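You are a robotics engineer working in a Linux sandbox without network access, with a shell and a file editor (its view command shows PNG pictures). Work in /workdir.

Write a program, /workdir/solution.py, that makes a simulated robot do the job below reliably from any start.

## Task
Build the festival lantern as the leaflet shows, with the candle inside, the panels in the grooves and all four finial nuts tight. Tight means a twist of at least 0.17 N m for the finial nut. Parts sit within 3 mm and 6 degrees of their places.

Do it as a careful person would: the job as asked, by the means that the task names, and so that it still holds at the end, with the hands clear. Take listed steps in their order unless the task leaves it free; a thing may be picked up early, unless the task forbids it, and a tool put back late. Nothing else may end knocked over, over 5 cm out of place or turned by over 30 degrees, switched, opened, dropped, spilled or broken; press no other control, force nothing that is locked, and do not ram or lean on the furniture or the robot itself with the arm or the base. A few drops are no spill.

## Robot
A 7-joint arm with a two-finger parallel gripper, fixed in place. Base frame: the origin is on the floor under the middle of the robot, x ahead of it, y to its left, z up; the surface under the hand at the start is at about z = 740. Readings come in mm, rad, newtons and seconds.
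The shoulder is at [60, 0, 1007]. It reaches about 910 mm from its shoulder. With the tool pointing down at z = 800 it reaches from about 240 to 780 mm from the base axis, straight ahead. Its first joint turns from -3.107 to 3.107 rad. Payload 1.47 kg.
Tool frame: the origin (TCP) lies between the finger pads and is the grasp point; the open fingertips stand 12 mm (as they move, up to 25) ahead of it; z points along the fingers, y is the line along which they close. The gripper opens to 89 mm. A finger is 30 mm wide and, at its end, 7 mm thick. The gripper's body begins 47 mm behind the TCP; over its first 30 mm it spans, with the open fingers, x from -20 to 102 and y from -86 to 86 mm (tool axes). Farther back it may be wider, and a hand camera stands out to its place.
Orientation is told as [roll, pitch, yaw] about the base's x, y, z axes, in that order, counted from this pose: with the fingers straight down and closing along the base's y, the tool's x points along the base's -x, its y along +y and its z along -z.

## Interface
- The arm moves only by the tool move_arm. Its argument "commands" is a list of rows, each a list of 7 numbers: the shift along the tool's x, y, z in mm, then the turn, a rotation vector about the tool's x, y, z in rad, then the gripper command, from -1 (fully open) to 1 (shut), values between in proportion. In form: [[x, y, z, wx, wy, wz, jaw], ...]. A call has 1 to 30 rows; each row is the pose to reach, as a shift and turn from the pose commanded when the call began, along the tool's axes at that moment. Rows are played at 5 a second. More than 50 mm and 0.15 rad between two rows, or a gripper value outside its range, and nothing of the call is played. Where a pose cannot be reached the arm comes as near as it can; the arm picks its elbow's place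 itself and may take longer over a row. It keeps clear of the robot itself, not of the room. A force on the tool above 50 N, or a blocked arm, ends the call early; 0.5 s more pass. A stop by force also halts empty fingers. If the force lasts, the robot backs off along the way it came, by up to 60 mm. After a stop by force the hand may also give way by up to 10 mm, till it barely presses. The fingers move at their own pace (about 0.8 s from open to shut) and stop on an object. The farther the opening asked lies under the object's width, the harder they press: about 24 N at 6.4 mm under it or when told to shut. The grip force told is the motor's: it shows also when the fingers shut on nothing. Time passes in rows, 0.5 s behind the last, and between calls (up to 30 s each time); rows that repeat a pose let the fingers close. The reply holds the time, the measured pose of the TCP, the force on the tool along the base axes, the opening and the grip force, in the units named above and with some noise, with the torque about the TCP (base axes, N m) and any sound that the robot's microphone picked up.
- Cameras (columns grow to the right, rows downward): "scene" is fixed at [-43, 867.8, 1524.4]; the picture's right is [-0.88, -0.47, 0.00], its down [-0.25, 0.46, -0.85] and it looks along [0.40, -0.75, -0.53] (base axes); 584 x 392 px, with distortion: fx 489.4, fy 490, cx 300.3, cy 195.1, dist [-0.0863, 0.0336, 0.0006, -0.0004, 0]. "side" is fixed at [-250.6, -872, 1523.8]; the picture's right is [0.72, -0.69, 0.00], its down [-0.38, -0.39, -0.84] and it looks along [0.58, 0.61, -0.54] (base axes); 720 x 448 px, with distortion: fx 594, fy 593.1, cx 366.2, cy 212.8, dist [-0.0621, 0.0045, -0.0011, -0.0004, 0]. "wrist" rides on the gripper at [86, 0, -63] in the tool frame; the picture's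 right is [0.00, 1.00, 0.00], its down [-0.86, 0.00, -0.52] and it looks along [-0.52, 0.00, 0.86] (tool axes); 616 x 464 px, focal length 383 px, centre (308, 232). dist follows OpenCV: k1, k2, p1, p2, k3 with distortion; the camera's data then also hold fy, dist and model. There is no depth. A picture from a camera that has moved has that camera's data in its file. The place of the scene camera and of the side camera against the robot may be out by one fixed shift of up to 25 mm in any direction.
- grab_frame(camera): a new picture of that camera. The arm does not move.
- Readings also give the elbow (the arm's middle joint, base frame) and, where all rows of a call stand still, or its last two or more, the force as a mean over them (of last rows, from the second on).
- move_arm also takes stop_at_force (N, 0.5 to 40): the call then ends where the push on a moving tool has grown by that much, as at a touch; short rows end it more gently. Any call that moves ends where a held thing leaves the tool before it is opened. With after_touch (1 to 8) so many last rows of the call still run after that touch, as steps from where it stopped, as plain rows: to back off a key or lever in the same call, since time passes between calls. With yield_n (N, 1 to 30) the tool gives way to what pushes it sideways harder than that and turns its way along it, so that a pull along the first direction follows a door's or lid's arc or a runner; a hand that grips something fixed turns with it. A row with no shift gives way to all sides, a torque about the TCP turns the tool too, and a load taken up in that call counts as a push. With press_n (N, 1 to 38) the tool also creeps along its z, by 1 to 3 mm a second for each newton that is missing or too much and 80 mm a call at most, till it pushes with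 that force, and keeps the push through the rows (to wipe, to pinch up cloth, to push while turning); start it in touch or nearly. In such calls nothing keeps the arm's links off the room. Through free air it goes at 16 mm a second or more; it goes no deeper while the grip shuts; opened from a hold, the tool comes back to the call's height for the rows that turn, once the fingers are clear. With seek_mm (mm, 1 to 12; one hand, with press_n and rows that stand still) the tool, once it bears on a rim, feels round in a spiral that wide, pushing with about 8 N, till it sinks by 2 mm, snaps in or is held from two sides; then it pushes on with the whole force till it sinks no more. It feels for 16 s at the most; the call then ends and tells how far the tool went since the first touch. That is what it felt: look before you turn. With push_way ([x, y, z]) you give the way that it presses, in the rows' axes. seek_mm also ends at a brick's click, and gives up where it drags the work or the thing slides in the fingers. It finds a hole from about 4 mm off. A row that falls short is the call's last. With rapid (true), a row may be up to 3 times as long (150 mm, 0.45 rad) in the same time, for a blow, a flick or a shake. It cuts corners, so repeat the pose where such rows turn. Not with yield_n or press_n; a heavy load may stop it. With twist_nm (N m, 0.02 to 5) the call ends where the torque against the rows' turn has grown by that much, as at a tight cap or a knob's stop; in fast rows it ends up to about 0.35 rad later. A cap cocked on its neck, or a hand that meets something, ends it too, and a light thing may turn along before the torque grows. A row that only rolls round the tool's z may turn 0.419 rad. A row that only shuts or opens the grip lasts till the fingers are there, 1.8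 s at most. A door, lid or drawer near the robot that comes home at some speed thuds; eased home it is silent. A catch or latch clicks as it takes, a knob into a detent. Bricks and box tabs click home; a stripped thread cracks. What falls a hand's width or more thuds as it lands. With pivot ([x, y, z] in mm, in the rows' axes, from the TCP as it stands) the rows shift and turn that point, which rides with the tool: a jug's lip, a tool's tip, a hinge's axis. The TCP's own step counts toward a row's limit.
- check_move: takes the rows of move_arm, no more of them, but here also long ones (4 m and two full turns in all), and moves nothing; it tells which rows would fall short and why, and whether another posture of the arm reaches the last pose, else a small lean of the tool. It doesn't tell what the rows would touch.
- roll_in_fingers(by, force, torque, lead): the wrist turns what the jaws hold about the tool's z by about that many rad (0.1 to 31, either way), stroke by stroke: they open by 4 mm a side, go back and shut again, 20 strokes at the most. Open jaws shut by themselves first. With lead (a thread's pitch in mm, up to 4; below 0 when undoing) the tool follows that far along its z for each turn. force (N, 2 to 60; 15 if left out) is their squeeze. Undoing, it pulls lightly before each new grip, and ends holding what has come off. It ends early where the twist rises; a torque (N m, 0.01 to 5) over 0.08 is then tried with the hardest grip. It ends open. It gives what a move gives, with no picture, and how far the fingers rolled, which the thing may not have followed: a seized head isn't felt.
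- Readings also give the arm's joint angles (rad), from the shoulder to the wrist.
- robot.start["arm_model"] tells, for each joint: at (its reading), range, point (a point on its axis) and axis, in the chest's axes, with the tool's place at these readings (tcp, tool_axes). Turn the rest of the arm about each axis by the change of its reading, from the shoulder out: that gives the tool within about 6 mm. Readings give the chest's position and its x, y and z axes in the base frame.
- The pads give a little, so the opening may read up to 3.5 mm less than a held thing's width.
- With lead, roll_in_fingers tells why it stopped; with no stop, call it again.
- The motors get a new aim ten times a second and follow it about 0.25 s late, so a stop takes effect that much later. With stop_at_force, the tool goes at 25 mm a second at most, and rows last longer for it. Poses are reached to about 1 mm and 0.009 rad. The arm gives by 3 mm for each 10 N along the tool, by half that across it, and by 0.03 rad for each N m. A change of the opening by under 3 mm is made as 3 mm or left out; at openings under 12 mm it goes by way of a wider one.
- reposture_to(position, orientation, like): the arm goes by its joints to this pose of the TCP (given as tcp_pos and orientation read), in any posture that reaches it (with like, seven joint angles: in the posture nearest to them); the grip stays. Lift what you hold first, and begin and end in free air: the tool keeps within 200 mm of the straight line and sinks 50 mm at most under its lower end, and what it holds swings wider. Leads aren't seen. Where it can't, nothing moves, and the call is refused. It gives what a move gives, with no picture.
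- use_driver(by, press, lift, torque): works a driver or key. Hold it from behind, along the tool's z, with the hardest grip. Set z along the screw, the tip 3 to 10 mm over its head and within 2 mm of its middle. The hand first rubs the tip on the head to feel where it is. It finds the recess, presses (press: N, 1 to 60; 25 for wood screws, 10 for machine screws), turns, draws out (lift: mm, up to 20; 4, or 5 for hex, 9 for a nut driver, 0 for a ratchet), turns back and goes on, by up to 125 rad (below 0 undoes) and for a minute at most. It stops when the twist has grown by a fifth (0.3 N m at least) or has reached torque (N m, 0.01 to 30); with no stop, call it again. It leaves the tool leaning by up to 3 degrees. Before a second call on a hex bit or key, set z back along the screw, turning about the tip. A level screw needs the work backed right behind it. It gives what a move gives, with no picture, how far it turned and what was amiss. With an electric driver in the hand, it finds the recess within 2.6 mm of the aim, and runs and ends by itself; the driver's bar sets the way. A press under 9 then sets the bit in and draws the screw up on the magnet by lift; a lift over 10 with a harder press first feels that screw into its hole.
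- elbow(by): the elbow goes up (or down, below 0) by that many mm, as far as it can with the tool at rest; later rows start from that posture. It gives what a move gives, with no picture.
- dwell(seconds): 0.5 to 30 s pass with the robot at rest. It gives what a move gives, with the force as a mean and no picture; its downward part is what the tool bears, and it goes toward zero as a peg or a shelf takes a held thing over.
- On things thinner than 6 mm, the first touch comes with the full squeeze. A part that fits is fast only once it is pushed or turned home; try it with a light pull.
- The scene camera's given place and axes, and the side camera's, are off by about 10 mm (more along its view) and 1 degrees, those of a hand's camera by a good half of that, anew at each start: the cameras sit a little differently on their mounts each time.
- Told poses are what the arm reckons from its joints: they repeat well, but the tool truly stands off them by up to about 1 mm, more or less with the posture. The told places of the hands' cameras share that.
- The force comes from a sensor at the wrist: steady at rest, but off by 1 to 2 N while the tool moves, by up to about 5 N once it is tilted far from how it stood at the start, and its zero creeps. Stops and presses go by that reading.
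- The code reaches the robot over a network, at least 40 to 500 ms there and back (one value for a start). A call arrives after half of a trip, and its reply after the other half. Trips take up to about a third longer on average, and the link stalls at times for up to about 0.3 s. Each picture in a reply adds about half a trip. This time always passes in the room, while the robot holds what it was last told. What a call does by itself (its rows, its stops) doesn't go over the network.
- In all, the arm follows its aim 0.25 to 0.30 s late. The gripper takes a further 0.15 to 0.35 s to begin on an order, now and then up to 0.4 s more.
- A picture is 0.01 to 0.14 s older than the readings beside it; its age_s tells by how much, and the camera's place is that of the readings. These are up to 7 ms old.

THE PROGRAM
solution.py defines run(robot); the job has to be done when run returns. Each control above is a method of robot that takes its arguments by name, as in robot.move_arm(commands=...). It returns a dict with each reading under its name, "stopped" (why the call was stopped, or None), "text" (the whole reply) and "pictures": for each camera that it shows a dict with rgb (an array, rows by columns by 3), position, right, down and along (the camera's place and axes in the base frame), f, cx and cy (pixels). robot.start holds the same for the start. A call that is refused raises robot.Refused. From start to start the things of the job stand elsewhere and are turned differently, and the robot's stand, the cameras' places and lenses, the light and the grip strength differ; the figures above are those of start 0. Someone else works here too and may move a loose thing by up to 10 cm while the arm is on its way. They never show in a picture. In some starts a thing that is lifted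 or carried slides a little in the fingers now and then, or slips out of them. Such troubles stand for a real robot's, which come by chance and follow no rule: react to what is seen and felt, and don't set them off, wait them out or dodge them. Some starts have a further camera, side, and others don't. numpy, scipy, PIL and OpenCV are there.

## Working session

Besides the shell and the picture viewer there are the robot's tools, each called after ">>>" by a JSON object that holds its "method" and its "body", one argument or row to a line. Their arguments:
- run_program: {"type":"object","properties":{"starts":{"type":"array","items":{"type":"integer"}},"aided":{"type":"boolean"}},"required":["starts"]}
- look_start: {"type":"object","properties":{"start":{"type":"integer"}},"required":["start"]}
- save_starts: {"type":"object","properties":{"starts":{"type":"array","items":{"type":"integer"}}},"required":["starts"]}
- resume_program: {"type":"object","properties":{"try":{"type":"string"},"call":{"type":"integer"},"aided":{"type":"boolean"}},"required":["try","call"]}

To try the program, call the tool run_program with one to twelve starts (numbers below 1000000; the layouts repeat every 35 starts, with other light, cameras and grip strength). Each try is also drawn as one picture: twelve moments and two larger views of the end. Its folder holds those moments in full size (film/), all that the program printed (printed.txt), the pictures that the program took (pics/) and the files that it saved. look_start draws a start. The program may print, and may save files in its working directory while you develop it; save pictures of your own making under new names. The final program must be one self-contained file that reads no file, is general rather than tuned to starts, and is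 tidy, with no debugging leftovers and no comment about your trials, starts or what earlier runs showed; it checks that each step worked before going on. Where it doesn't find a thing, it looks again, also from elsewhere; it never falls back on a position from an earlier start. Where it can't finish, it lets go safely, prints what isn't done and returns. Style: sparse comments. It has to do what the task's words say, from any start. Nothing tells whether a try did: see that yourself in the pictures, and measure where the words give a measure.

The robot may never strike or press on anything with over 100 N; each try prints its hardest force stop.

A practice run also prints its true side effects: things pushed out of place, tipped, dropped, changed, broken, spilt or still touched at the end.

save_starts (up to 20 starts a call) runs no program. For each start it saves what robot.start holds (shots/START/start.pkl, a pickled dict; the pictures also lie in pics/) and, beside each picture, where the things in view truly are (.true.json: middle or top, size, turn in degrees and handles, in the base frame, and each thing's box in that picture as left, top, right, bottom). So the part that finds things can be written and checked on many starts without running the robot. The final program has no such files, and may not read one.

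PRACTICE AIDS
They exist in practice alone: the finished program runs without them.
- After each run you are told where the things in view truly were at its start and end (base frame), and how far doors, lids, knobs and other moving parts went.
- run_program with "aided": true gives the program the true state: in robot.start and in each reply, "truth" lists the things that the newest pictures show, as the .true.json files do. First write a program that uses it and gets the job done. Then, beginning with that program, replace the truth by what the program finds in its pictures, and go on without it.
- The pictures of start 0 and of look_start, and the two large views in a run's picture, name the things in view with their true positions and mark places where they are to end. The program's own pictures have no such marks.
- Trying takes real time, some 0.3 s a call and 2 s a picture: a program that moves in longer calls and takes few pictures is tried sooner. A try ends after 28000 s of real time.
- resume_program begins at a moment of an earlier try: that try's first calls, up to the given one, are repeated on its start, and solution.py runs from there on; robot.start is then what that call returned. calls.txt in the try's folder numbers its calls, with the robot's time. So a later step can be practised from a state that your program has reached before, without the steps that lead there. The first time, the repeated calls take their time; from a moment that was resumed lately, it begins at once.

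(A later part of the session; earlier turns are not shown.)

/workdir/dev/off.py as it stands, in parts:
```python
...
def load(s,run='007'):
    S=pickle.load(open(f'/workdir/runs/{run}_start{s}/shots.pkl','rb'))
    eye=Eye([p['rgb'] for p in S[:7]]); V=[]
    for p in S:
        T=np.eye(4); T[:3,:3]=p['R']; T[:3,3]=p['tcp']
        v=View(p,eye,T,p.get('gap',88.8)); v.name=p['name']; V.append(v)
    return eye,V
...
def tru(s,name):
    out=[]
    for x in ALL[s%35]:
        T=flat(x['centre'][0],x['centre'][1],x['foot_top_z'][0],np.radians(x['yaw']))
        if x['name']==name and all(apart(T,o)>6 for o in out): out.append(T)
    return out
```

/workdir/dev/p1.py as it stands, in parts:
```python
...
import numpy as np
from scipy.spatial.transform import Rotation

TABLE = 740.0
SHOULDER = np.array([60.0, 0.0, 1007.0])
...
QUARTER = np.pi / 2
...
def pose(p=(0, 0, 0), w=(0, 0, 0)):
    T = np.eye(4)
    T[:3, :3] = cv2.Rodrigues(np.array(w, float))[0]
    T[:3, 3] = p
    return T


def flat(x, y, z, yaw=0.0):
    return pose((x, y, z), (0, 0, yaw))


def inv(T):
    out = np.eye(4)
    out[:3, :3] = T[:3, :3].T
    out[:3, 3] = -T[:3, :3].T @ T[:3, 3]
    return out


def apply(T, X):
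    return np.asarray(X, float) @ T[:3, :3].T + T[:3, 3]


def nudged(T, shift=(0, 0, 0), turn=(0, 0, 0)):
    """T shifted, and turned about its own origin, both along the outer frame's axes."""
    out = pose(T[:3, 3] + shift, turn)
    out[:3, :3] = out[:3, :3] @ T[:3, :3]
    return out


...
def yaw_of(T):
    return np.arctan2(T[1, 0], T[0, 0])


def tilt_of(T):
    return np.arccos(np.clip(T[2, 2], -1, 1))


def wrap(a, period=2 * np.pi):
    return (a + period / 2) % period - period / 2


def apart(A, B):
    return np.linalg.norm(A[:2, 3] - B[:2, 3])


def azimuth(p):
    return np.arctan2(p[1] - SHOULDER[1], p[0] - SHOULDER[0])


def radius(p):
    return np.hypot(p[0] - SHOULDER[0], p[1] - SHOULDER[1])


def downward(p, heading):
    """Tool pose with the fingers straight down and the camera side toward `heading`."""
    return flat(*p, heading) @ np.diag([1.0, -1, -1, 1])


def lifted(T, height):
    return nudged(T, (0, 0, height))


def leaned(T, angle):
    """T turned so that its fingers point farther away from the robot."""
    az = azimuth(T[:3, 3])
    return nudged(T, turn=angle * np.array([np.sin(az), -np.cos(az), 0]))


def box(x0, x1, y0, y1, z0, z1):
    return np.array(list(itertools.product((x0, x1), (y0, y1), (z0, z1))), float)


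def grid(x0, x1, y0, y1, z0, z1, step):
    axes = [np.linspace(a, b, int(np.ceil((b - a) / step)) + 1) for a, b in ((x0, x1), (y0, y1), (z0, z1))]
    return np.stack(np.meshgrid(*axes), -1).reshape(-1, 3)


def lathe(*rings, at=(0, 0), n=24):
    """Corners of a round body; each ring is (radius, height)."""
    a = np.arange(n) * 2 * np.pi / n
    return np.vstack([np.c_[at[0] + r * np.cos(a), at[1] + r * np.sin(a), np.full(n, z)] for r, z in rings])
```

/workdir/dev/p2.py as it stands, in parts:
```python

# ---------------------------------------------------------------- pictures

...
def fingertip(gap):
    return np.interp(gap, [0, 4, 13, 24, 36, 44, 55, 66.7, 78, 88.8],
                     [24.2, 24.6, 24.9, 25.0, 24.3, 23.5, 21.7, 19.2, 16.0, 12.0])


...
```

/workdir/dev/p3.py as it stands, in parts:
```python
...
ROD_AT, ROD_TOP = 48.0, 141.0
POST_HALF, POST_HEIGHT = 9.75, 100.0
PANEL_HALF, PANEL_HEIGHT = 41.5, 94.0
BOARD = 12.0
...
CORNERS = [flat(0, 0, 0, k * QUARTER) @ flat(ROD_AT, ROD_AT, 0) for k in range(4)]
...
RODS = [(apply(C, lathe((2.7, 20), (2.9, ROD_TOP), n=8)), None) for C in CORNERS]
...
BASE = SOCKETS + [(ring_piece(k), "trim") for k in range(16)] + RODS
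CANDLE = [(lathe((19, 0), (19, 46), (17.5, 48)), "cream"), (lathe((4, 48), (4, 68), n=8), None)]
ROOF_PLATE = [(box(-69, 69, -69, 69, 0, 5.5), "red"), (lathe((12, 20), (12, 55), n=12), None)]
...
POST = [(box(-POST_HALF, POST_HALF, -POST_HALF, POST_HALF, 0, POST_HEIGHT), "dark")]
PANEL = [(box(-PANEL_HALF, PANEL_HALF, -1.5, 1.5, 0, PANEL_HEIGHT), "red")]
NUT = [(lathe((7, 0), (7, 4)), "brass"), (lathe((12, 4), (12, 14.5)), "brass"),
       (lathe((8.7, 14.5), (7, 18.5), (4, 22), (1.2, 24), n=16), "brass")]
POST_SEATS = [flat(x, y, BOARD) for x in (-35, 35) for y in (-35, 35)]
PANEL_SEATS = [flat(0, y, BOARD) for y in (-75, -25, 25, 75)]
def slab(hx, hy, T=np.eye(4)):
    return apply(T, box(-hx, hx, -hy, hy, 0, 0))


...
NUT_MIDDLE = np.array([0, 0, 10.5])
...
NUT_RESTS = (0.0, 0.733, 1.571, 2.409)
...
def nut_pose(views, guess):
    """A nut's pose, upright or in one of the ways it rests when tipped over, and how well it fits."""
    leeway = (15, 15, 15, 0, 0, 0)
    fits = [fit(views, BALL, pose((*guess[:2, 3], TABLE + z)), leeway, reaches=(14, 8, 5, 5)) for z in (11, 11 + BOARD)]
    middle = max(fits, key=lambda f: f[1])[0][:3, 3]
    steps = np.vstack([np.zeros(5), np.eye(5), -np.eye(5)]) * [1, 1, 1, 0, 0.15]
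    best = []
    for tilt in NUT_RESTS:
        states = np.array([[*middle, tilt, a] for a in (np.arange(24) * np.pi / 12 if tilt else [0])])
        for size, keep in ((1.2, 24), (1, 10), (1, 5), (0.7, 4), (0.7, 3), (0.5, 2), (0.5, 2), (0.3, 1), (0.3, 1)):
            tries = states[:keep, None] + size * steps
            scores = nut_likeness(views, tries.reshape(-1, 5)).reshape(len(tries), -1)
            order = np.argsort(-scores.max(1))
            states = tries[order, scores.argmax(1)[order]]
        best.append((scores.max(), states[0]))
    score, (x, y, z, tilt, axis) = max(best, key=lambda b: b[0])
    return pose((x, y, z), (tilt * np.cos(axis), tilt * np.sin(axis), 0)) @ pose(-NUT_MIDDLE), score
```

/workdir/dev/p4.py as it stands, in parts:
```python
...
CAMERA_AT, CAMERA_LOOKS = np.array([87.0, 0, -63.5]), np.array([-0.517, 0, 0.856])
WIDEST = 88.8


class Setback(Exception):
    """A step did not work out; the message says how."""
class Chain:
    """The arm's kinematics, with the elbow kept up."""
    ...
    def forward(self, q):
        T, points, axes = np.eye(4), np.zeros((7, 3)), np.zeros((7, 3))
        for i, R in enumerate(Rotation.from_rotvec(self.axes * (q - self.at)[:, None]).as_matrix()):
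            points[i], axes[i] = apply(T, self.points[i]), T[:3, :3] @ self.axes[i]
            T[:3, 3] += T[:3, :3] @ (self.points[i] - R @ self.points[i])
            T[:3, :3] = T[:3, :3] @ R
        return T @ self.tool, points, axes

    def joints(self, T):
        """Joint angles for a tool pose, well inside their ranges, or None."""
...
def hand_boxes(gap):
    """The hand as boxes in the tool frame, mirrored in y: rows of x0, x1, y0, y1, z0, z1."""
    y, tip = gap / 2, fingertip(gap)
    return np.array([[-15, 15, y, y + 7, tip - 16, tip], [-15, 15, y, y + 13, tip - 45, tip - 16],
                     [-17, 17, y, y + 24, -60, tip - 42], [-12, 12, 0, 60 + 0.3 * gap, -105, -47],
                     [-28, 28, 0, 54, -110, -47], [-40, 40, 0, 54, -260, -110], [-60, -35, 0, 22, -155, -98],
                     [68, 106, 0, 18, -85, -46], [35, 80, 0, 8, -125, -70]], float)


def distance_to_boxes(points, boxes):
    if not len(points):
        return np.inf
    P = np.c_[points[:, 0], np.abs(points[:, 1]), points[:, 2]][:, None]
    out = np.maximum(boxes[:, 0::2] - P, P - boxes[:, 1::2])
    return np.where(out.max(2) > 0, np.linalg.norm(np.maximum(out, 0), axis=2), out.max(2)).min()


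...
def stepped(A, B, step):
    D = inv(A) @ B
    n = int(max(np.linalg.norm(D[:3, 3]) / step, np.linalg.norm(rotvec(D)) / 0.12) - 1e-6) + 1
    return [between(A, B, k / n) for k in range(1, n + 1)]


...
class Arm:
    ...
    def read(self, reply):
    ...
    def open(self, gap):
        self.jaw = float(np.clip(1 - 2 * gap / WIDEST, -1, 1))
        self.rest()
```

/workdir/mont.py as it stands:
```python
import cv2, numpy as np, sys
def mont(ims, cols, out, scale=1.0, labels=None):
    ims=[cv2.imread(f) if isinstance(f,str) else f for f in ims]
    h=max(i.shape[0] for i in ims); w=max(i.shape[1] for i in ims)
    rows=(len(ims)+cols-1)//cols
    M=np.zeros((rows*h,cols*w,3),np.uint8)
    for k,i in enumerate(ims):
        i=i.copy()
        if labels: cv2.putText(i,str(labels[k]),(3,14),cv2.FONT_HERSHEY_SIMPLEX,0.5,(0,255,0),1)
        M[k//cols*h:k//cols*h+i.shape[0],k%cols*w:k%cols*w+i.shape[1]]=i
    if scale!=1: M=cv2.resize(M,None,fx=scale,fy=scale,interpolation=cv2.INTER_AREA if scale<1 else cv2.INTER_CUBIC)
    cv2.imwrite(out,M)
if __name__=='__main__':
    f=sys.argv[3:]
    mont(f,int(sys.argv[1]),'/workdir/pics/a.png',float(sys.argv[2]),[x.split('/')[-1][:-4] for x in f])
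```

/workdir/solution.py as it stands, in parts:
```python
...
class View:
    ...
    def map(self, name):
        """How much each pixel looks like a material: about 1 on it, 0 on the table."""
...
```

```bash
cd /workdir && python3 - <<'E'
exec(open('dev/off.py').read())
eye,V=load(4)
print([v.name for v in V])
ims=[v.rgb[:,:,::-1] for v in V[:7]]
mont(ims,4,'pics/a.png',0.62)
E
ls runs/011_start0 runs/011_start0/film
```

```text
['survey', 'survey', 'survey', 'survey', 'survey', 'survey', 'survey', 'base', 'base', 'base', 'base', 'base', 'roof', 'post', 'post', 'panel', 'candle', 'nut', 'nut']
runs/011_start0:
calls.txt
film
film.png
pics
printed.txt
shots.pkl
solution.py

runs/011_start0/film:
00_0s.png
01_24s.png
02_47s.png
03_73s.png
04_98s.png
05_128s.png
06_172s.png
07_215s.png
08_271s.png
09_337s.png
10_422s.png
11_507s.png
```

View /workdir/pics/a.png

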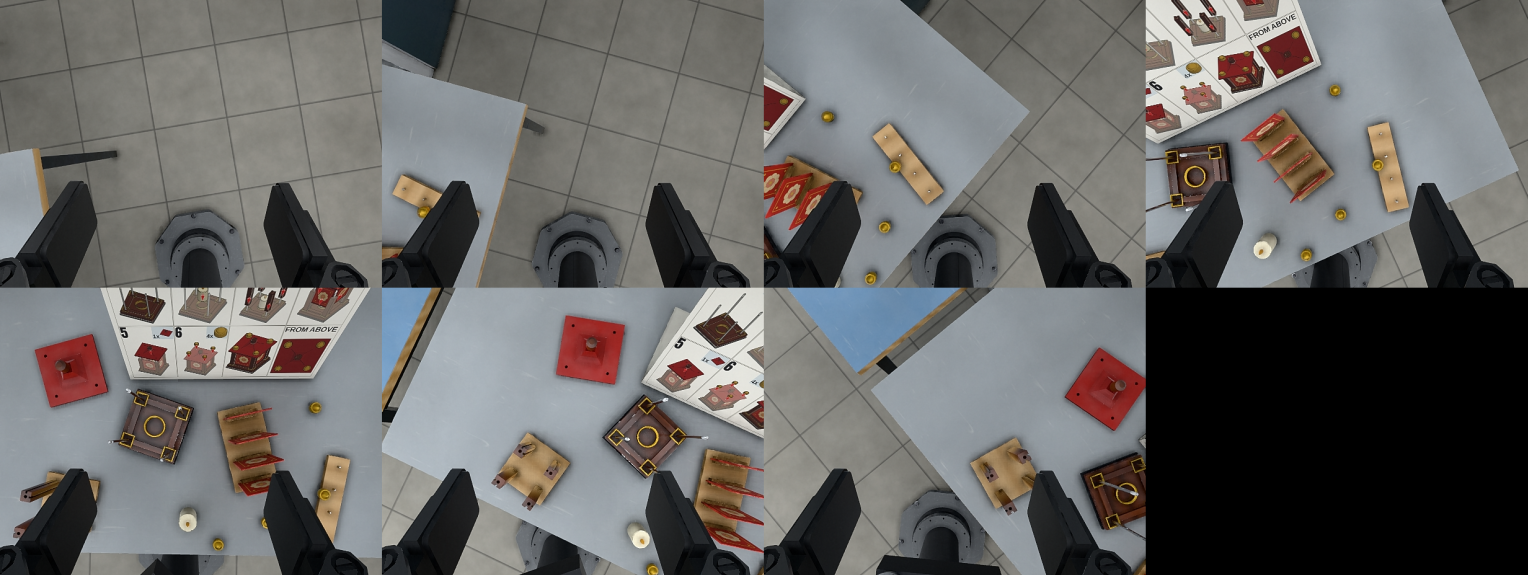

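```bash
cd /workdir && python3 - <<'E'
exec(open('dev/off.py').read())
ims=[]
for s,name in ((4,'roof'),(1,'roof'),(4,'nut'),(6,'nut'),(4,'candle'),(4,'post')):
    eye,V=load(s)
    v=[v for v in V if v.name==name][0]
    ims.append(v.rgb[:,:,::-1])
mont(ims,3,'pics/a.png',0.8)
E
```

```text
(no output)
```

View /workdir/pics/a.png

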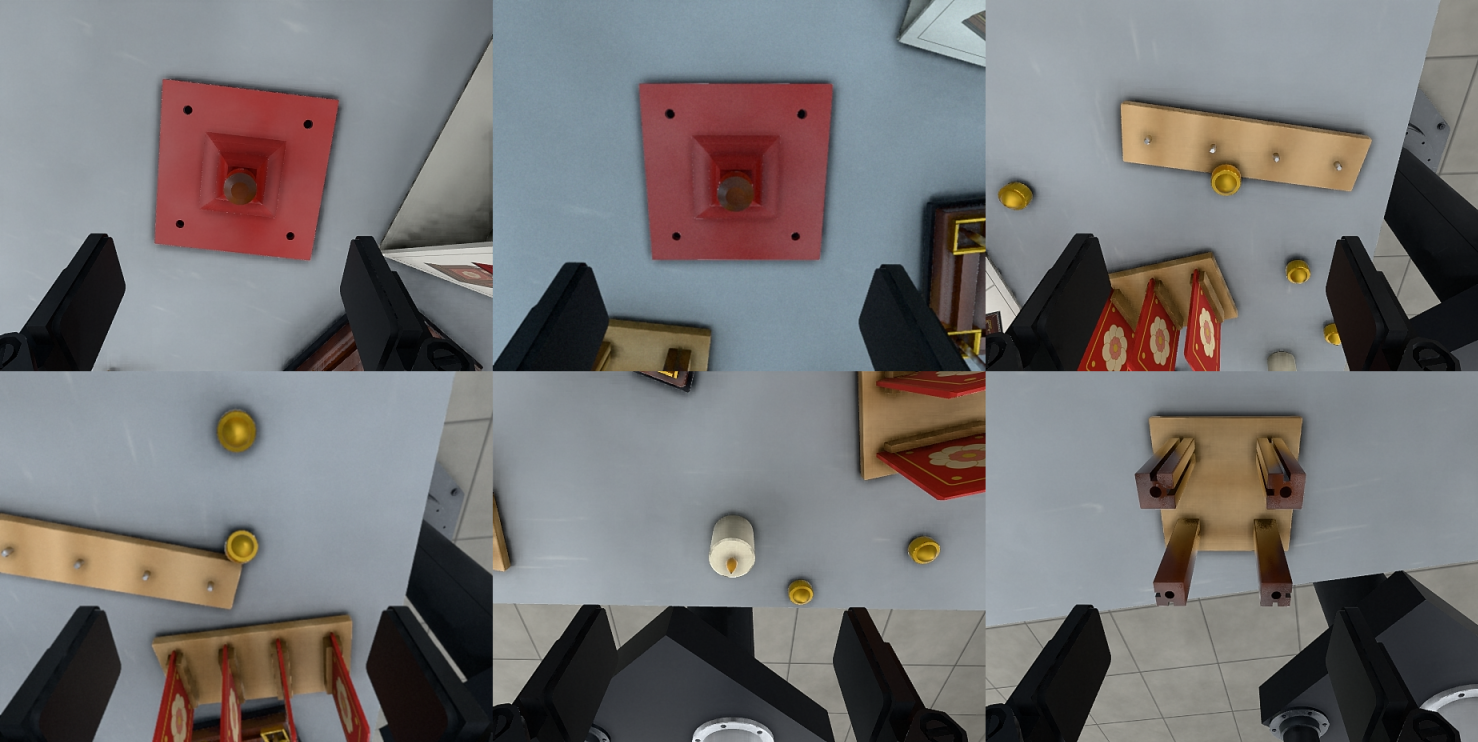

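```bash
cd /workdir && python3 - <<'E'
import re
p=open('dev/p1.py').read()
p=p.replace("from scipy.spatial.transform import Rotation","from scipy.spatial import ConvexHull\nfrom scipy.spatial.transform import Rotation")
old=p[p.index("def grid(x0"):p.index("def lathe(")]
p=p.replace(old,"")
p=p.replace('''# ---------------------------------------------------------------- pictures''','',1) if '- pictures' in p else p
p=p.rstrip('\n')+'''


def surface(bodies, step):
    """Points all over the faces of convex bodies."""
    points = []
    for corners in bodies:
        for a, b, c in corners[ConvexHull(corners).simplices]:
            n = int(max(np.linalg.norm(d) for d in (b - a, c - a, c - b)) / step) + 1
            u, v = np.nonzero(np.add.outer(np.arange(n + 1), np.arange(n + 1)) <= n)
            points.append(a + np.outer(u / n, b - a) + np.outer(v / n, c - a))
    points = np.vstack([*bodies, *points])
    return points[np.unique((points / step).round(), axis=0, return_index=True)[1]]
'''
open('dev/p1.py','w').write(p)
p=open('dev/p3.py').read()
old=p[p.index('NUT = [(lathe((7, 0)'):p.index('POST_SEATS')]
p=p.replace(old,'')
p=p.replace('''    return pose((x, y, z), (tilt * np.cos(axis), tilt * np.sin(axis), 0)) @ pose(-NUT_MIDDLE), score''','''    return flat(x, y, z, axis - QUARTER) @ pose(w=(0, tilt, 0)) @ pose(-NUT_MIDDLE), score''')
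open('dev/p3.py','w').write(p)
p=open('dev/p4.py').read()
p=p.replace("[-40, 40, 0, 54, -260, -110]","[-40, 40, 0, 54, -300, -110]")
open('dev/p4.py','w').write(p)
E
cat > dev/p5.py <<'E'


# ---------------------------------------------------------------- the table and what stands on it

@dataclass(frozen=True)
class Handling:
    point: float    # height at which the pads take the part
    width: float
    grips: int      # ways round it that the fingers can close
    repeats: int    # turns in which it fits its seat
    entry: float    # how far it slides down into that seat
    top: float
    probe: float    # the opening at which the fingertips bear on its top
    rests: tuple = (0.0,)


HANDLING = {
    "base": Handling(31.5, 47.5, 4, 4, 0, ROD_TOP, 0),
    "candle": Handling(33, 38, 24, 24, 6.5, 48, 22),
    "post": Handling(83, 19.5, 4, 1, 119, POST_HEIGHT, 12),
    "panel": Handling(77.5, 3, 2, 2, 95, PANEL_HEIGHT, 0),
    "roof": Handling(38, 22.5, 24, 4, 19, 55, 0),
    "nut": Handling(11, 24, 24, 24, 7.3, 24, 0, NUT_RESTS),
}
THREAD = 6.2
SEATS = {
    "candle": [flat(0, 0, 22)],
    "post": [C @ flat(0, 0, 22, np.pi) for C in CORNERS],
    "panel": [flat(0, 0, 0, k * QUARTER) @ flat(0, ROD_AT, 27) for k in range(4)],
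    "roof": [flat(0, 0, 122)],
    "nut": [lifted(C, 127.5) for C in CORNERS],
}
CHEEKS = box(-31, 31, -8, 8, 0, 14)
BODIES = {
    "base": [PLINTH] + [c for c, _ in RODS],
    "candle": [c for c, _ in CANDLE],
    "post": [c for c, _ in POST],
    "panel": [c for c, _ in PANEL],
    "roof": [ROOF_PLATE[0][0], np.vstack([slab(36, 36), slab(14, 14, flat(0, 0, 22))]), lathe((11, 20), (11, 55), n=12)],
    "nut": [lathe((7, 0), (12, 4), (12, 14.5), (2, 24), n=12)],
    "post rack": [box(-60, 60, -60, 60, 0, BOARD)] + [apply(S, lathe((2.5, 0), (2.5, 18), n=6)) for S in POST_SEATS],
    "panel rack": [box(-50, 50, -95, 95, 0, BOARD)] + [apply(S, CHEEKS) for S in PANEL_SEATS],
    "nut board": [box(-25, 25, -100, 100, 0, BOARD)] + [lathe((2, 10), (2, 21), at=(0, y), n=6) for y in (-75, -25, 25, 75)],
    "leaflet": [np.vstack([box(-212, 212, -2, 165, 0, 0), box(-212, 212, 156, 162, 275, 275)])],
}
CLOUDS = {kind: surface(bodies, 12 if kind == "leaflet" else 5) for kind, bodies in BODIES.items()}
SPARE = 19.0


@dataclass(eq=False)
class Thing:
    kind: str
    T: np.ndarray

    @property
    def cloud(self):
        return apply(self.T, CLOUDS[self.kind])

    @property
    def bodies(self):
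        return [apply(self.T, corners) for corners in BODIES[self.kind]]

    @property
    def middle(self):
        return apply(self.T, (0, 0, HANDLING[self.kind].point))


@dataclass
class Plan:
    """The tool's poses where it takes a part and where it lets go, and the part's pose there."""
    take: np.ndarray
    leave: np.ndarray
    place: np.ndarray


def bounds(kind):
    low, high = CLOUDS[kind].min(0), CLOUDS[kind].max(0)
    return np.array([[low[0], high[0], 0, high[1], low[2], high[2]]])


def lowest(T, gap):
    corners = np.vstack([box(x0, x1, -y1, y1, z0, z1) for x0, x1, _, y1, z0, z1 in hand_boxes(gap)])
    return apply(T, corners)[:, 2].min()


def room(cloud, T, boxes):
    """The distance from boxes at a pose to a cloud, up to 100."""
    P = apply(inv(T), cloud)
    low, high = boxes[:, 0::2].min(0) - 100, boxes[:, 1::2].max(0) + 100
    low[1] = -high[1]
    return min(100, distance_to_boxes(P[((P > low) & (P < high)).all(1)], boxes))


class World:
    """What is known to be on the table, and the ways for the hand that follow from it."""

    def __init__(self, chain):
        self.chain, self.base, self.loose, self.ground = chain, None, [], None
        self.fitted = {kind: [] for kind in SEATS}

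    def vacant(self, kind):
        return [k for k in range(len(SEATS[kind])) if k not in self.fitted[kind]]

    def lantern(self):
        if self.base is None:
            return []
        return [self.base] + [Thing(kind, self.base.T @ SEATS[kind][k]) for kind in SEATS for k in self.fitted[kind]]

    def others(self, part=None):
        return [t for t in self.lantern() + self.loose if t is not part]

    def cloud(self, without=None):
        return np.vstack([np.zeros((0, 3))] + [t.cloud for t in self.others(without)])

    def climb(self, T, height):
        """Poses from T up to a height, drawn in as far as the arm's reach demands; None if that fails."""
        path = [T]
        while T[2, 3] < height - 0.01:
            T = lifted(T, min(25, height - T[2, 3]))
            a = azimuth(T[:3, 3])
            inward = np.sign(450 - radius(T[:3, 3])) * np.array([np.cos(a), np.sin(a), 0])
            T = next((U for U in (nudged(T, d * inward) for d in range(0, 41, 5)) if self.chain.joints(U) is not None), None)
            if T is None:
                return None
            path.append(T)
        return path

    def route(self, A, q, B, gap, held=None, grip=None):
        """The ways up from A and down to B, at the lowest height where the swing between them is clear."""
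        cloud = self.cloud(held)

        def clearance(T):
            hand = room(cloud, T, hand_boxes(gap))
            return hand if held is None else min(hand, room(cloud, T @ inv(grip), bounds(held.kind)))

        def bottom(T):
            return min(lowest(T, gap), np.inf if held is None else Thing(held.kind, T @ inv(grip)).cloud[:, 2].min())

        least = min(20, clearance(A) - 2, clearance(B) - 2)
        for level in TABLE + np.array([135, 175, 215, 260, 310]):
            up, down = (self.climb(T, T[2, 3] + level - bottom(T)) for T in (A, B))
            if up is None or down is None:
                continue
            start, end = self.chain.joints(up[-1]), self.chain.joints(down[-1])
            start = q if start is None or len(up) == 1 else start
            swing = [self.chain.forward(start + t * (end - start))[0] for t in np.linspace(0, 1, 16)]
            if all(clearance(T) > least for T in up + down) and all(clearance(T) > 25 and bottom(T) > TABLE + 120 for T in swing):
                return up, down[::-1]
        raise Setback("there is no clear way for the hand")

    def viewpoints(self, target, headings, distance):
        """Two tool poses from which the camera sees a point from different sides."""
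        cloud, found = self.cloud(), []
        beyond = cloud[(np.linalg.norm(cloud - target, axis=1) > 45) & (cloud[:, 2] > target[2] + 10)] - target
        for heading in headings:
            for back, lean in itertools.product((0, 50, 100), (0, 0.2, 0.4, 0.6, 0.8)):
                T = leaned(downward(target, heading), lean) @ pose((0, 0, -distance - back))
                if self.chain.joints(T) is not None and room(cloud, T, hand_boxes(WIDEST)) > 30:
                    sight = apply(T, CAMERA_AT) - target
                    sight /= np.linalg.norm(sight)
                    blocked = (np.linalg.norm(np.cross(beyond, sight), axis=1) < 18).any()
                    found.append((2 * blocked + back / 100 + 0.2 * abs(wrap(heading - azimuth(target))), heading, T))
                    break
        if len(found) < 2:
            raise Setback("the camera can't get a view")
        pair = min(itertools.combinations(found, 2), key=lambda f: f[0][0] + f[1][0] + abs(abs(wrap(f[0][1] - f[1][1])) - QUARTER))
        return [T for _, _, T in pair]

    def strain(self, cloud, T, gap, rise):
        """How awkward it is for the hand to stand at T and to rise from there."""
        q = self.chain.joints(T)
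        if q is None or self.chain.joints(lifted(T, rise)) is None:
            return np.inf
        clear = min(room(cloud, lifted(T, h), hand_boxes(gap)) for h in (0, 15, 30, 60))
        return np.inf if clear < 1.5 else max(0, 15 / clear - 1) + 0.3 * (q[6] / np.pi) ** 2

    def grips(self, part, pitch):
        """Tool poses that take a part with the fingers closing level, pitched from straight down."""
        h, gap = HANDLING[part.kind], HANDLING[part.kind].width
        pad = (np.clip(12 * np.sin(pitch), -7, 7), 0, fingertip(gap) - 8)
        floor = part.cloud[:, 2].min() + 2.5
        for a in np.arange(h.grips) * 2 * np.pi / h.grips:
            closing = part.T[:3, :3] @ (np.sin(a), -np.cos(a), 0)
            if abs(closing[2]) < 0.1:
                T = downward(part.middle, np.arctan2(closing[0], -closing[1])) @ pose(w=(0, pitch, 0)) @ inv(pose(pad))
                T = lifted(T, max(0, floor - lowest(T, 0) if lowest(T, 0) > floor - 6 else 0))
                if min(lowest(T, gap), lowest(T, gap + SPARE)) > floor - 1:
                    yield T

    def plan(self, part, places, entry, steepest=60):
        """The easiest grip that serves both where the part is and at one of the places, or None."""
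        cloud, gap = self.cloud(part), HANDLING[part.kind].width + SPARE
        best, least = None, np.inf
        for degrees in sorted(range(-steepest, steepest + 1, 10), key=abs):
            if abs(degrees) / 10 >= least:
                break
            takes = [(abs(degrees) / 10 + self.strain(cloud, T, gap, 30), T) for T in self.grips(part, np.radians(degrees))]
            for cost, take in sorted(takes, key=lambda t: t[0])[:6]:
                if cost >= least:
                    break
                for place in places:
                    leave = place @ inv(part.T) @ take
                    short = max(0, TABLE + 1.5 - min(lowest(leave, gap), lowest(leave, gap - SPARE)))
                    if short < 9 and leave[2, 2] < -0.45:
                        total = cost + short / 3 + self.strain(cloud, lifted(leave, short), gap - 4, entry + 15)
                        if total < least:
                            best, least = Plan(take, leave, place), total
        return best

    def into_seat(self, part, seats):
        h = HANDLING[part.kind]
        raised = THREAD if part.kind == "nut" else 0
        places = [self.base.T @ SEATS[part.kind][k] @ flat(0, 0, raised, 2 * np.pi * j / h.repeats)
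                  for k in seats for j in range(h.repeats)]
        return self.plan(part, places, h.entry, 0 if part.kind == "nut" else 50) if tilt_of(part.T) < 0.2 else None

    def free_spots(self, part):
        """Roomy places in easy reach, amid the things on the table."""
        cloud, spots = self.cloud(part), []
        for r, a in itertools.product(range(340, 621, 40), np.arange(-1.6, 2.2, 0.07)):
            p = np.array([SHOULDER[0] + r * np.cos(a), r * np.sin(a), TABLE])
            if (self.ground[:, :2] @ p[:2] + self.ground[:, 2]).max() < -30:
                spots.append((np.linalg.norm(cloud - p, axis=1).min(), p))
        chosen = []
        for clear, p in sorted(spots, key=lambda s: -s[0]):
            if clear > 45 and len(chosen) < 4 and all(np.linalg.norm(p - other) > 70 for other in chosen):
                chosen.append(p)
        return chosen

    def onto_table(self, part):
        """A way to set a part down in easy reach, as nearly upright as one grip allows."""
        spots = self.free_spots(part)
        for rest in (r for r in HANDLING[part.kind].rests if r < tilt_of(part.T) + 0.2):
            tipped = pose(w=(0, rest, 0))
            tipped = lifted(tipped, -Thing(part.kind, tipped).cloud[:, 2].min())
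            turns = np.pi + np.array([0, -0.6, 0.6]) if rest else np.arange(12) * np.pi / 6
            plan = self.plan(part, [flat(*p, azimuth(p) + turn) @ tipped for p in spots for turn in turns], 15)
            if plan:
                return plan

    def within_reach(self):
        """The nearest pose of the base, by a clear slide, at which an upright hand reaches all the rods."""
        cloud = self.cloud(self.base)
        moves = itertools.product(range(-180, 181, 12), range(-180, 181, 12), (0, -0.25, 0.25, -0.5, 0.5))
        for x, y, turn in sorted(moves, key=lambda m: np.hypot(m[0], m[1]) + 60 * abs(m[2])):
            goal = nudged(self.base.T, (x, y, 0), (0, 0, turn))
            if max(radius((goal @ C)[:3, 3]) for C in CORNERS) < EASY_REACH - 12 and room(cloud, goal, bounds("base")) > 20:
                least = min(12, room(cloud, self.base.T, bounds("base")) - 3)
                if all(room(cloud, T, bounds("base")) > least for T in stepped(self.base.T, goal, 15)):
                    return goal
        raise Setback("there is no room to draw the base nearer")
E
python3 - <<'E'
p=open('/workdir/dev/p3.py').read()
p=p.replace('''CANDLE = [(lathe''','''PLINTH = np.vstack([box(-w, w, -w, w, z, z) for w, z in ((66.7, 0), (68.7, 7.8), (64.4, 22))])[::2]
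CANDLE = [(lathe''',1)
open('/workdir/dev/p3.py','w').write(p)
p=open('/workdir/dev/p4.py').read()
p=p.replace("WIDEST = 88.8\n","WIDEST = 88.8\nEASY_REACH = 680.0\n")
open('/workdir/dev/p4.py','w').write(p)
E
cd /workdir && python3 - <<'E'
exec(open('dev/off.py').read())
print({k:len(v) for k,v in CLOUDS.items()})
print(sorted({x['name'] for s in ALL for x in ALL[s]}))
for s in range(35):
    print(s,[len(tru(s,n)) for n in ('lantern base','electric candle','grooved post','lantern panel','lantern roof','finial nut','post holder','panel holder','nut holder')],end='; ')
T=downward((0,0,0),0.3); print(T[:3,1], np.sin(.3),-np.cos(.3))
print((T@pose(w=(0,0.5,0)))[:3,:3])
E
```

```text
{'base': 2378, 'candle': 431, 'post': 354, 'panel': 340, 'roof': 1996, 'nut': 82, 'post rack': 1394, 'panel rack': 2270, 'nut board': 1010, 'leaflet': 2835}
['electric candle', 'finial holder', 'finial nut', 'grooved post', 'lantern base', 'lantern panel', 'lantern roof', 'panel holder', 'post holder']
0 [1, 1, 4, 4, 1, 4, 1, 1, 0]; 1 [1, 1, 4, 4, 1, 4, 1, 0, 0]; 2 [1, 1, 4, 4, 1, 4, 0, 1, 0]; 3 [1, 1, 4, 4, 1, 4, 1, 0, 0]; 4 [1, 1, 4, 4, 1, 4, 0, 1, 0]; 5 [1, 1, 4, 4, 1, 4, 1, 0, 0]; 6 [1, 1, 4, 4, 1, 4, 1, 0, 0]; 7 [1, 1, 4, 4, 1, 4, 1, 0, 0]; 8 [1, 1, 4, 4, 1, 4, 0, 1, 0]; 9 [1, 1, 4, 4, 1, 4, 1, 0, 0]; 10 [1, 1, 4, 4, 1, 4, 0, 1, 0]; 11 [1, 1, 4, 4, 1, 4, 0, 0, 0]; 12 [1, 1, 4, 4, 1, 4, 0, 1, 0]; 13 [1, 1, 4, 4, 1, 4, 0, 0, 0]; 14 [1, 1, 4, 4, 1, 4, 1, 0, 0]; 15 [1, 1, 4, 4, 1, 4, 0, 1, 0]; 16 [1, 1, 4, 4, 1, 4, 1, 0, 0]; 17 [1, 1, 4, 4, 1, 4, 1, 0, 0]; 18 [1, 1, 4, 4, 1, 4, 1, 0, 0]; 19 [1, 1, 4, 4, 1, 4, 0, 1, 0]; 20 [1, 1, 4, 4, 1, 4, 0, 1, 0]; 21 [1, 1, 4, 4, 1, 4, 0, 1, 0]; 22 [1, 1, 4, 4, 1, 4, 0, 0, 0]; 23 [1, 1, 4, 4, 1, 4, 0, 1, 0]; 24 [1, 1, 4, 4, 1, 4, 0, 1, 0]; 25 [1, 1, 4, 4,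 1, 4, 0, 0, 0]; 26 [1, 1, 4, 4, 1, 4, 1, 0, 0]; 27 [1, 1, 4, 4, 1, 4, 0, 1, 0]; 28 [1, 1, 4, 4, 1, 4, 0, 1, 0]; 29 [1, 1, 4, 4, 1, 4, 1, 0, 0]; 30 [1, 1, 4, 4, 1, 4, 1, 0, 0]; 31 [1, 1, 4, 4, 1, 4, 0, 1, 0]; 32 [1, 1, 4, 4, 1, 4, 0, 1, 0]; 33 [1, 1, 4, 4, 1, 4, 0, 1, 0]; 34 [1, 1, 4, 4, 1, 4, 1, 0, 0]; [ 0.3  -0.96  0.  ] 0.29552020666133955 -0.955336489125606
[[ 0.84  0.3   0.46]
 [ 0.26 -0.96  0.14]
 [ 0.48  0.   -0.88]]
```

```bash
cd /workdir && python3 - <<'E'
p=open('dev/p5.py').read()
p=p.replace("pad = (np.clip(12 * np.sin(pitch), -7, 7)","pad = (-np.clip(12 * np.sin(pitch), -7, 7)")
p=p.replace('''                T = lifted(T, max(0, floor - lowest(T, 0) if lowest(T, 0) > floor - 6 else 0))
                if min(lowest(T, gap), lowest(T, gap + SPARE)) > floor - 1:
                    yield T
''','''                short = floor - min(lowest(T, gap), lowest(T, gap + SPARE))
                if short < 5:
                    yield lifted(T, max(0, short))
''')
open('dev/p5.py','w').write(p)
E
cat > dev/t_plan.py <<'E'
exec(open('/workdir/dev/off.py').read())
import time
def world(s):
    st=pickle.load(open(f'/workdir/shots/{s}/start.pkl','rb')); W=World(Chain(st))
    W.base=Thing('base',tru(s,'lantern base')[0])
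    for k,n in (('candle','electric candle'),('post','grooved post'),('panel','lantern panel'),('roof','lantern roof'),('nut','finial nut')):
        for T in tru(s,n):
            if k=='nut':
                x=[x for x in ALL[s] if x['name']==n and np.hypot(x['centre'][0]-T[0,3],x['centre'][1]-T[1,3])<3][0]
                if x['tilt']>20:
                    t=min(NUT_RESTS,key=lambda r:abs(r-np.radians(x['tilt'])))
                    T=flat(T[0,3],T[1,3],TABLE,np.radians(x['yaw']))@pose(w=(0,t,0)); T=nudged(T,[*(np.array(x['centre'][:2])-apply(T,(0,0,12))[:2]),TABLE-Thing('nut',T).cloud[:,2].min()])
            W.loose.append(Thing(k,T))
    for k,r in (('post','post rack'),('panel','panel rack')):
        P=[t.T for t in W.loose if t.kind==k]; c=np.mean([T[:3,3] for T in P],0)
        W.loose.append(Thing(r,flat(c[0],c[1],TABLE,yaw_of(P[0]))))
    for T in tru(s,'finial holder'): W.loose.append(Thing('nut board',T))
    W.ground=ConvexHull(W.cloud()[:,:2]).equations
    return W
if __name__=='__main__':
  for s in map(int,sys.argv[1:]):
    W=world(s); t0=time.time(); out=[]
    if max(radius((W.base.T@C)[:3,3]) for C in CORNERS)>EASY_REACH:
        try:
            goal=W.within_reach(); P=W.plan(W.base,[goal],0,20)
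            out.append(f'drag {apart(goal,W.base.T):.0f}/{np.degrees(yaw_of(inv(goal)@W.base.T)):.0f} '+(f'p{np.degrees(np.arccos(-P.take[2,2])):.0f}' if P else 'NONE')); W.base.T=goal
        except Setback as e: out.append('DRAG FAIL')
    for kind in SEATS:
        for _ in range(12):
            if not W.vacant(kind): break
            part=min((t for t in W.loose if t.kind==kind),key=lambda t:radius(t.middle))
            try: W.viewpoints(apply(part.T,(0,0,HANDLING[kind].top)),azimuth(part.middle)+np.arange(-3,4)*np.pi/4,100)
            except Setback: out.append('NOVIEW')
            P=W.into_seat(part,W.vacant(kind)); seat=bool(P)
            if not P: P=W.onto_table(part) if kind!='panel' else None
            if not P: out.append(f'{kind} NONE r{radius(part.middle):.0f}'); W.loose.remove(part); W.fitted[kind].append(W.vacant(kind)[0]); continue
            ang=lambda T: np.degrees(np.arccos(np.clip(-T[2,2],-1,1)))
            try:
                A=lifted(P.take,30); W.route(A,W.chain.joints(A),lifted(P.leave,HANDLING[kind].entry+15),HANDLING[kind].width,part,inv(part.T)@P.take)
            except Setback: out.append('NOROUTE')
            if seat:
                if ang(P.take)>1: out.append(f'{kind} p{ang(P.take):.0f}')
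                k=min(W.vacant(kind),key=lambda k:apart(W.base.T@SEATS[kind][k],P.place)); W.fitted[kind].append(k); W.loose.remove(part)
            else:
                out.append(f'{kind} ferry r{radius(part.middle):.0f} t{np.degrees(tilt_of(part.T)):.0f}->{np.degrees(tilt_of(P.place)):.0f} p{ang(P.take):.0f}/{ang(P.leave):.0f}'); part.T=P.place
    print(s,f'{time.time()-t0:.0f}s',out,flush=True)
E
(python3 dev/t_plan.py $(seq 0 17) > /tmp/a.txt 2>&1 & python3 dev/t_plan.py $(seq 18 34) > /tmp/b.txt 2>&1; wait; cat /tmp/a.txt /tmp/b.txt)
```

```text
Still running in the background as job /tmp/bash_jobs.1000/69ccfdf8991e (pid 3493).
```

```bash
cat /tmp/a.txt /tmp/b.txt; nproc; top -bn1 | head -12
```

```text
0 33s []
1 32s ['drag 114/-0 p0', 'panel p10', 'roof p10', 'nut ferry r724 t138->42 p60/36', 'nut ferry r493 t42->0 p10/32']
2 34s ['roof p40', 'nut ferry r570 t138->42 p60/36', 'nut ferry r493 t42->0 p10/32', 'nut ferry r770 t0->0 p20/20']
3 32s []
4 34s ['roof p10']
5 45s ['nut ferry r724 t0->0 p10/10', 'nut ferry r732 t0->0 p10/10']
6 40s ['nut ferry r525 t42->0 p0/42']
7 40s ['nut ferry r720 t0->0 p10/10']
8 46s ['nut ferry r721 t0->0 p10/10', 'nut ferry r738 t0->0 p10/10']
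9 36s ['drag 77/-0 p0', 'panel NONE r757', 'roof p10', 'nut ferry r781 t0->0 p20/20']
10 37s []
11 34s ['drag 34/-0 p0', 'panel p30', 'roof p10', 'nut ferry r736 t0->0 p10/10']
12 35s []
13 27s ['panel p20', 'roof p20', 'nut NONE r723', 'nut ferry r803 t0->0 p30/30']
14 35s ['panel p30', 'roof p30']
15 39s ['roof p10', 'nut ferry r759 t0->0 p10/10', 'nut ferry r822 t0->0 p30/30']
18 29s ['nut ferry r720 t0->0 p10/10']
19 23s ['post p20', 'post p20']
20 34s []
21 37s ['nut ferry r730 t0->0 p10/10']
22 38s ['panel p10', 'roof p20', 'nut ferry r817 t0->0 p30/30']
23 38s ['drag 27/-0 p0', 'panel p10', 'roof p10', 'nut ferry r847 t0->0 p40/40']
24 41s ['nut ferry r734 t0->0 p10/10', 'nut ferry r806 t0->0 p30/30']
25 36s ['panel NONE r747', 'roof p30', 'nut ferry r769 t0->0 p20/20']
26 43s []
27 61s ['candle p20', 'roof p10', 'nut ferry r592 t0->0 p10/10']
28 41s ['roof p30']
29 38s []
30 35s []
31 50s ['drag 97/-0 p0', 'roof p10', 'nut ferry r545 t0->0 p10/10', 'nut ferry r820 t0->0 p30/30']
32 41s ['nut ferry r761 t0->0 p20/20', 'nut ferry r766 t0->0 p20/20']
2
top - 06:21:28 up  3:07,  0 users,  load average: 2.01, 1.80, 1.03
Tasks: 85 total, 3 running, 82 sleep, 0 d-sleep, 0 stopped, 0 zombie
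%Cpu(s): 92.9 us,  4.8 sy,  0.0 ni,  0.0 id,  0.0 wa,  0.0 hi,  0.0 si,  2.4 st 
MiB Mem :   3984.7 total,   3420.0 free,    444.4 used,    341.1 buff/cache     
MiB Swap:      0.0 total,      0.0 free,      0.0 used.   3540.4 avail Mem 

  PID USER      PR  NI    VIRT    RES    SHR S  %CPU  %MEM     TIME+ COMMAND
 3501 agent     20   0  476788  90404  46268 R  98.2   2.2   9:12.30 python3.13
 3498 agent     20   0  476848  90432  46244 R  93.3   2.2   9:16.79 python3.13
    1 root      10 -10   65088  13088   9976 S   0.0   0.3   0:30.25 process_a+
    2 root      20   0       0      0      0 S   0.0   0.0   0:00.00 kthreadd
    3 root      20   0       0      0      0 S   0.0   0.0   0:00.00 pool_work+
```

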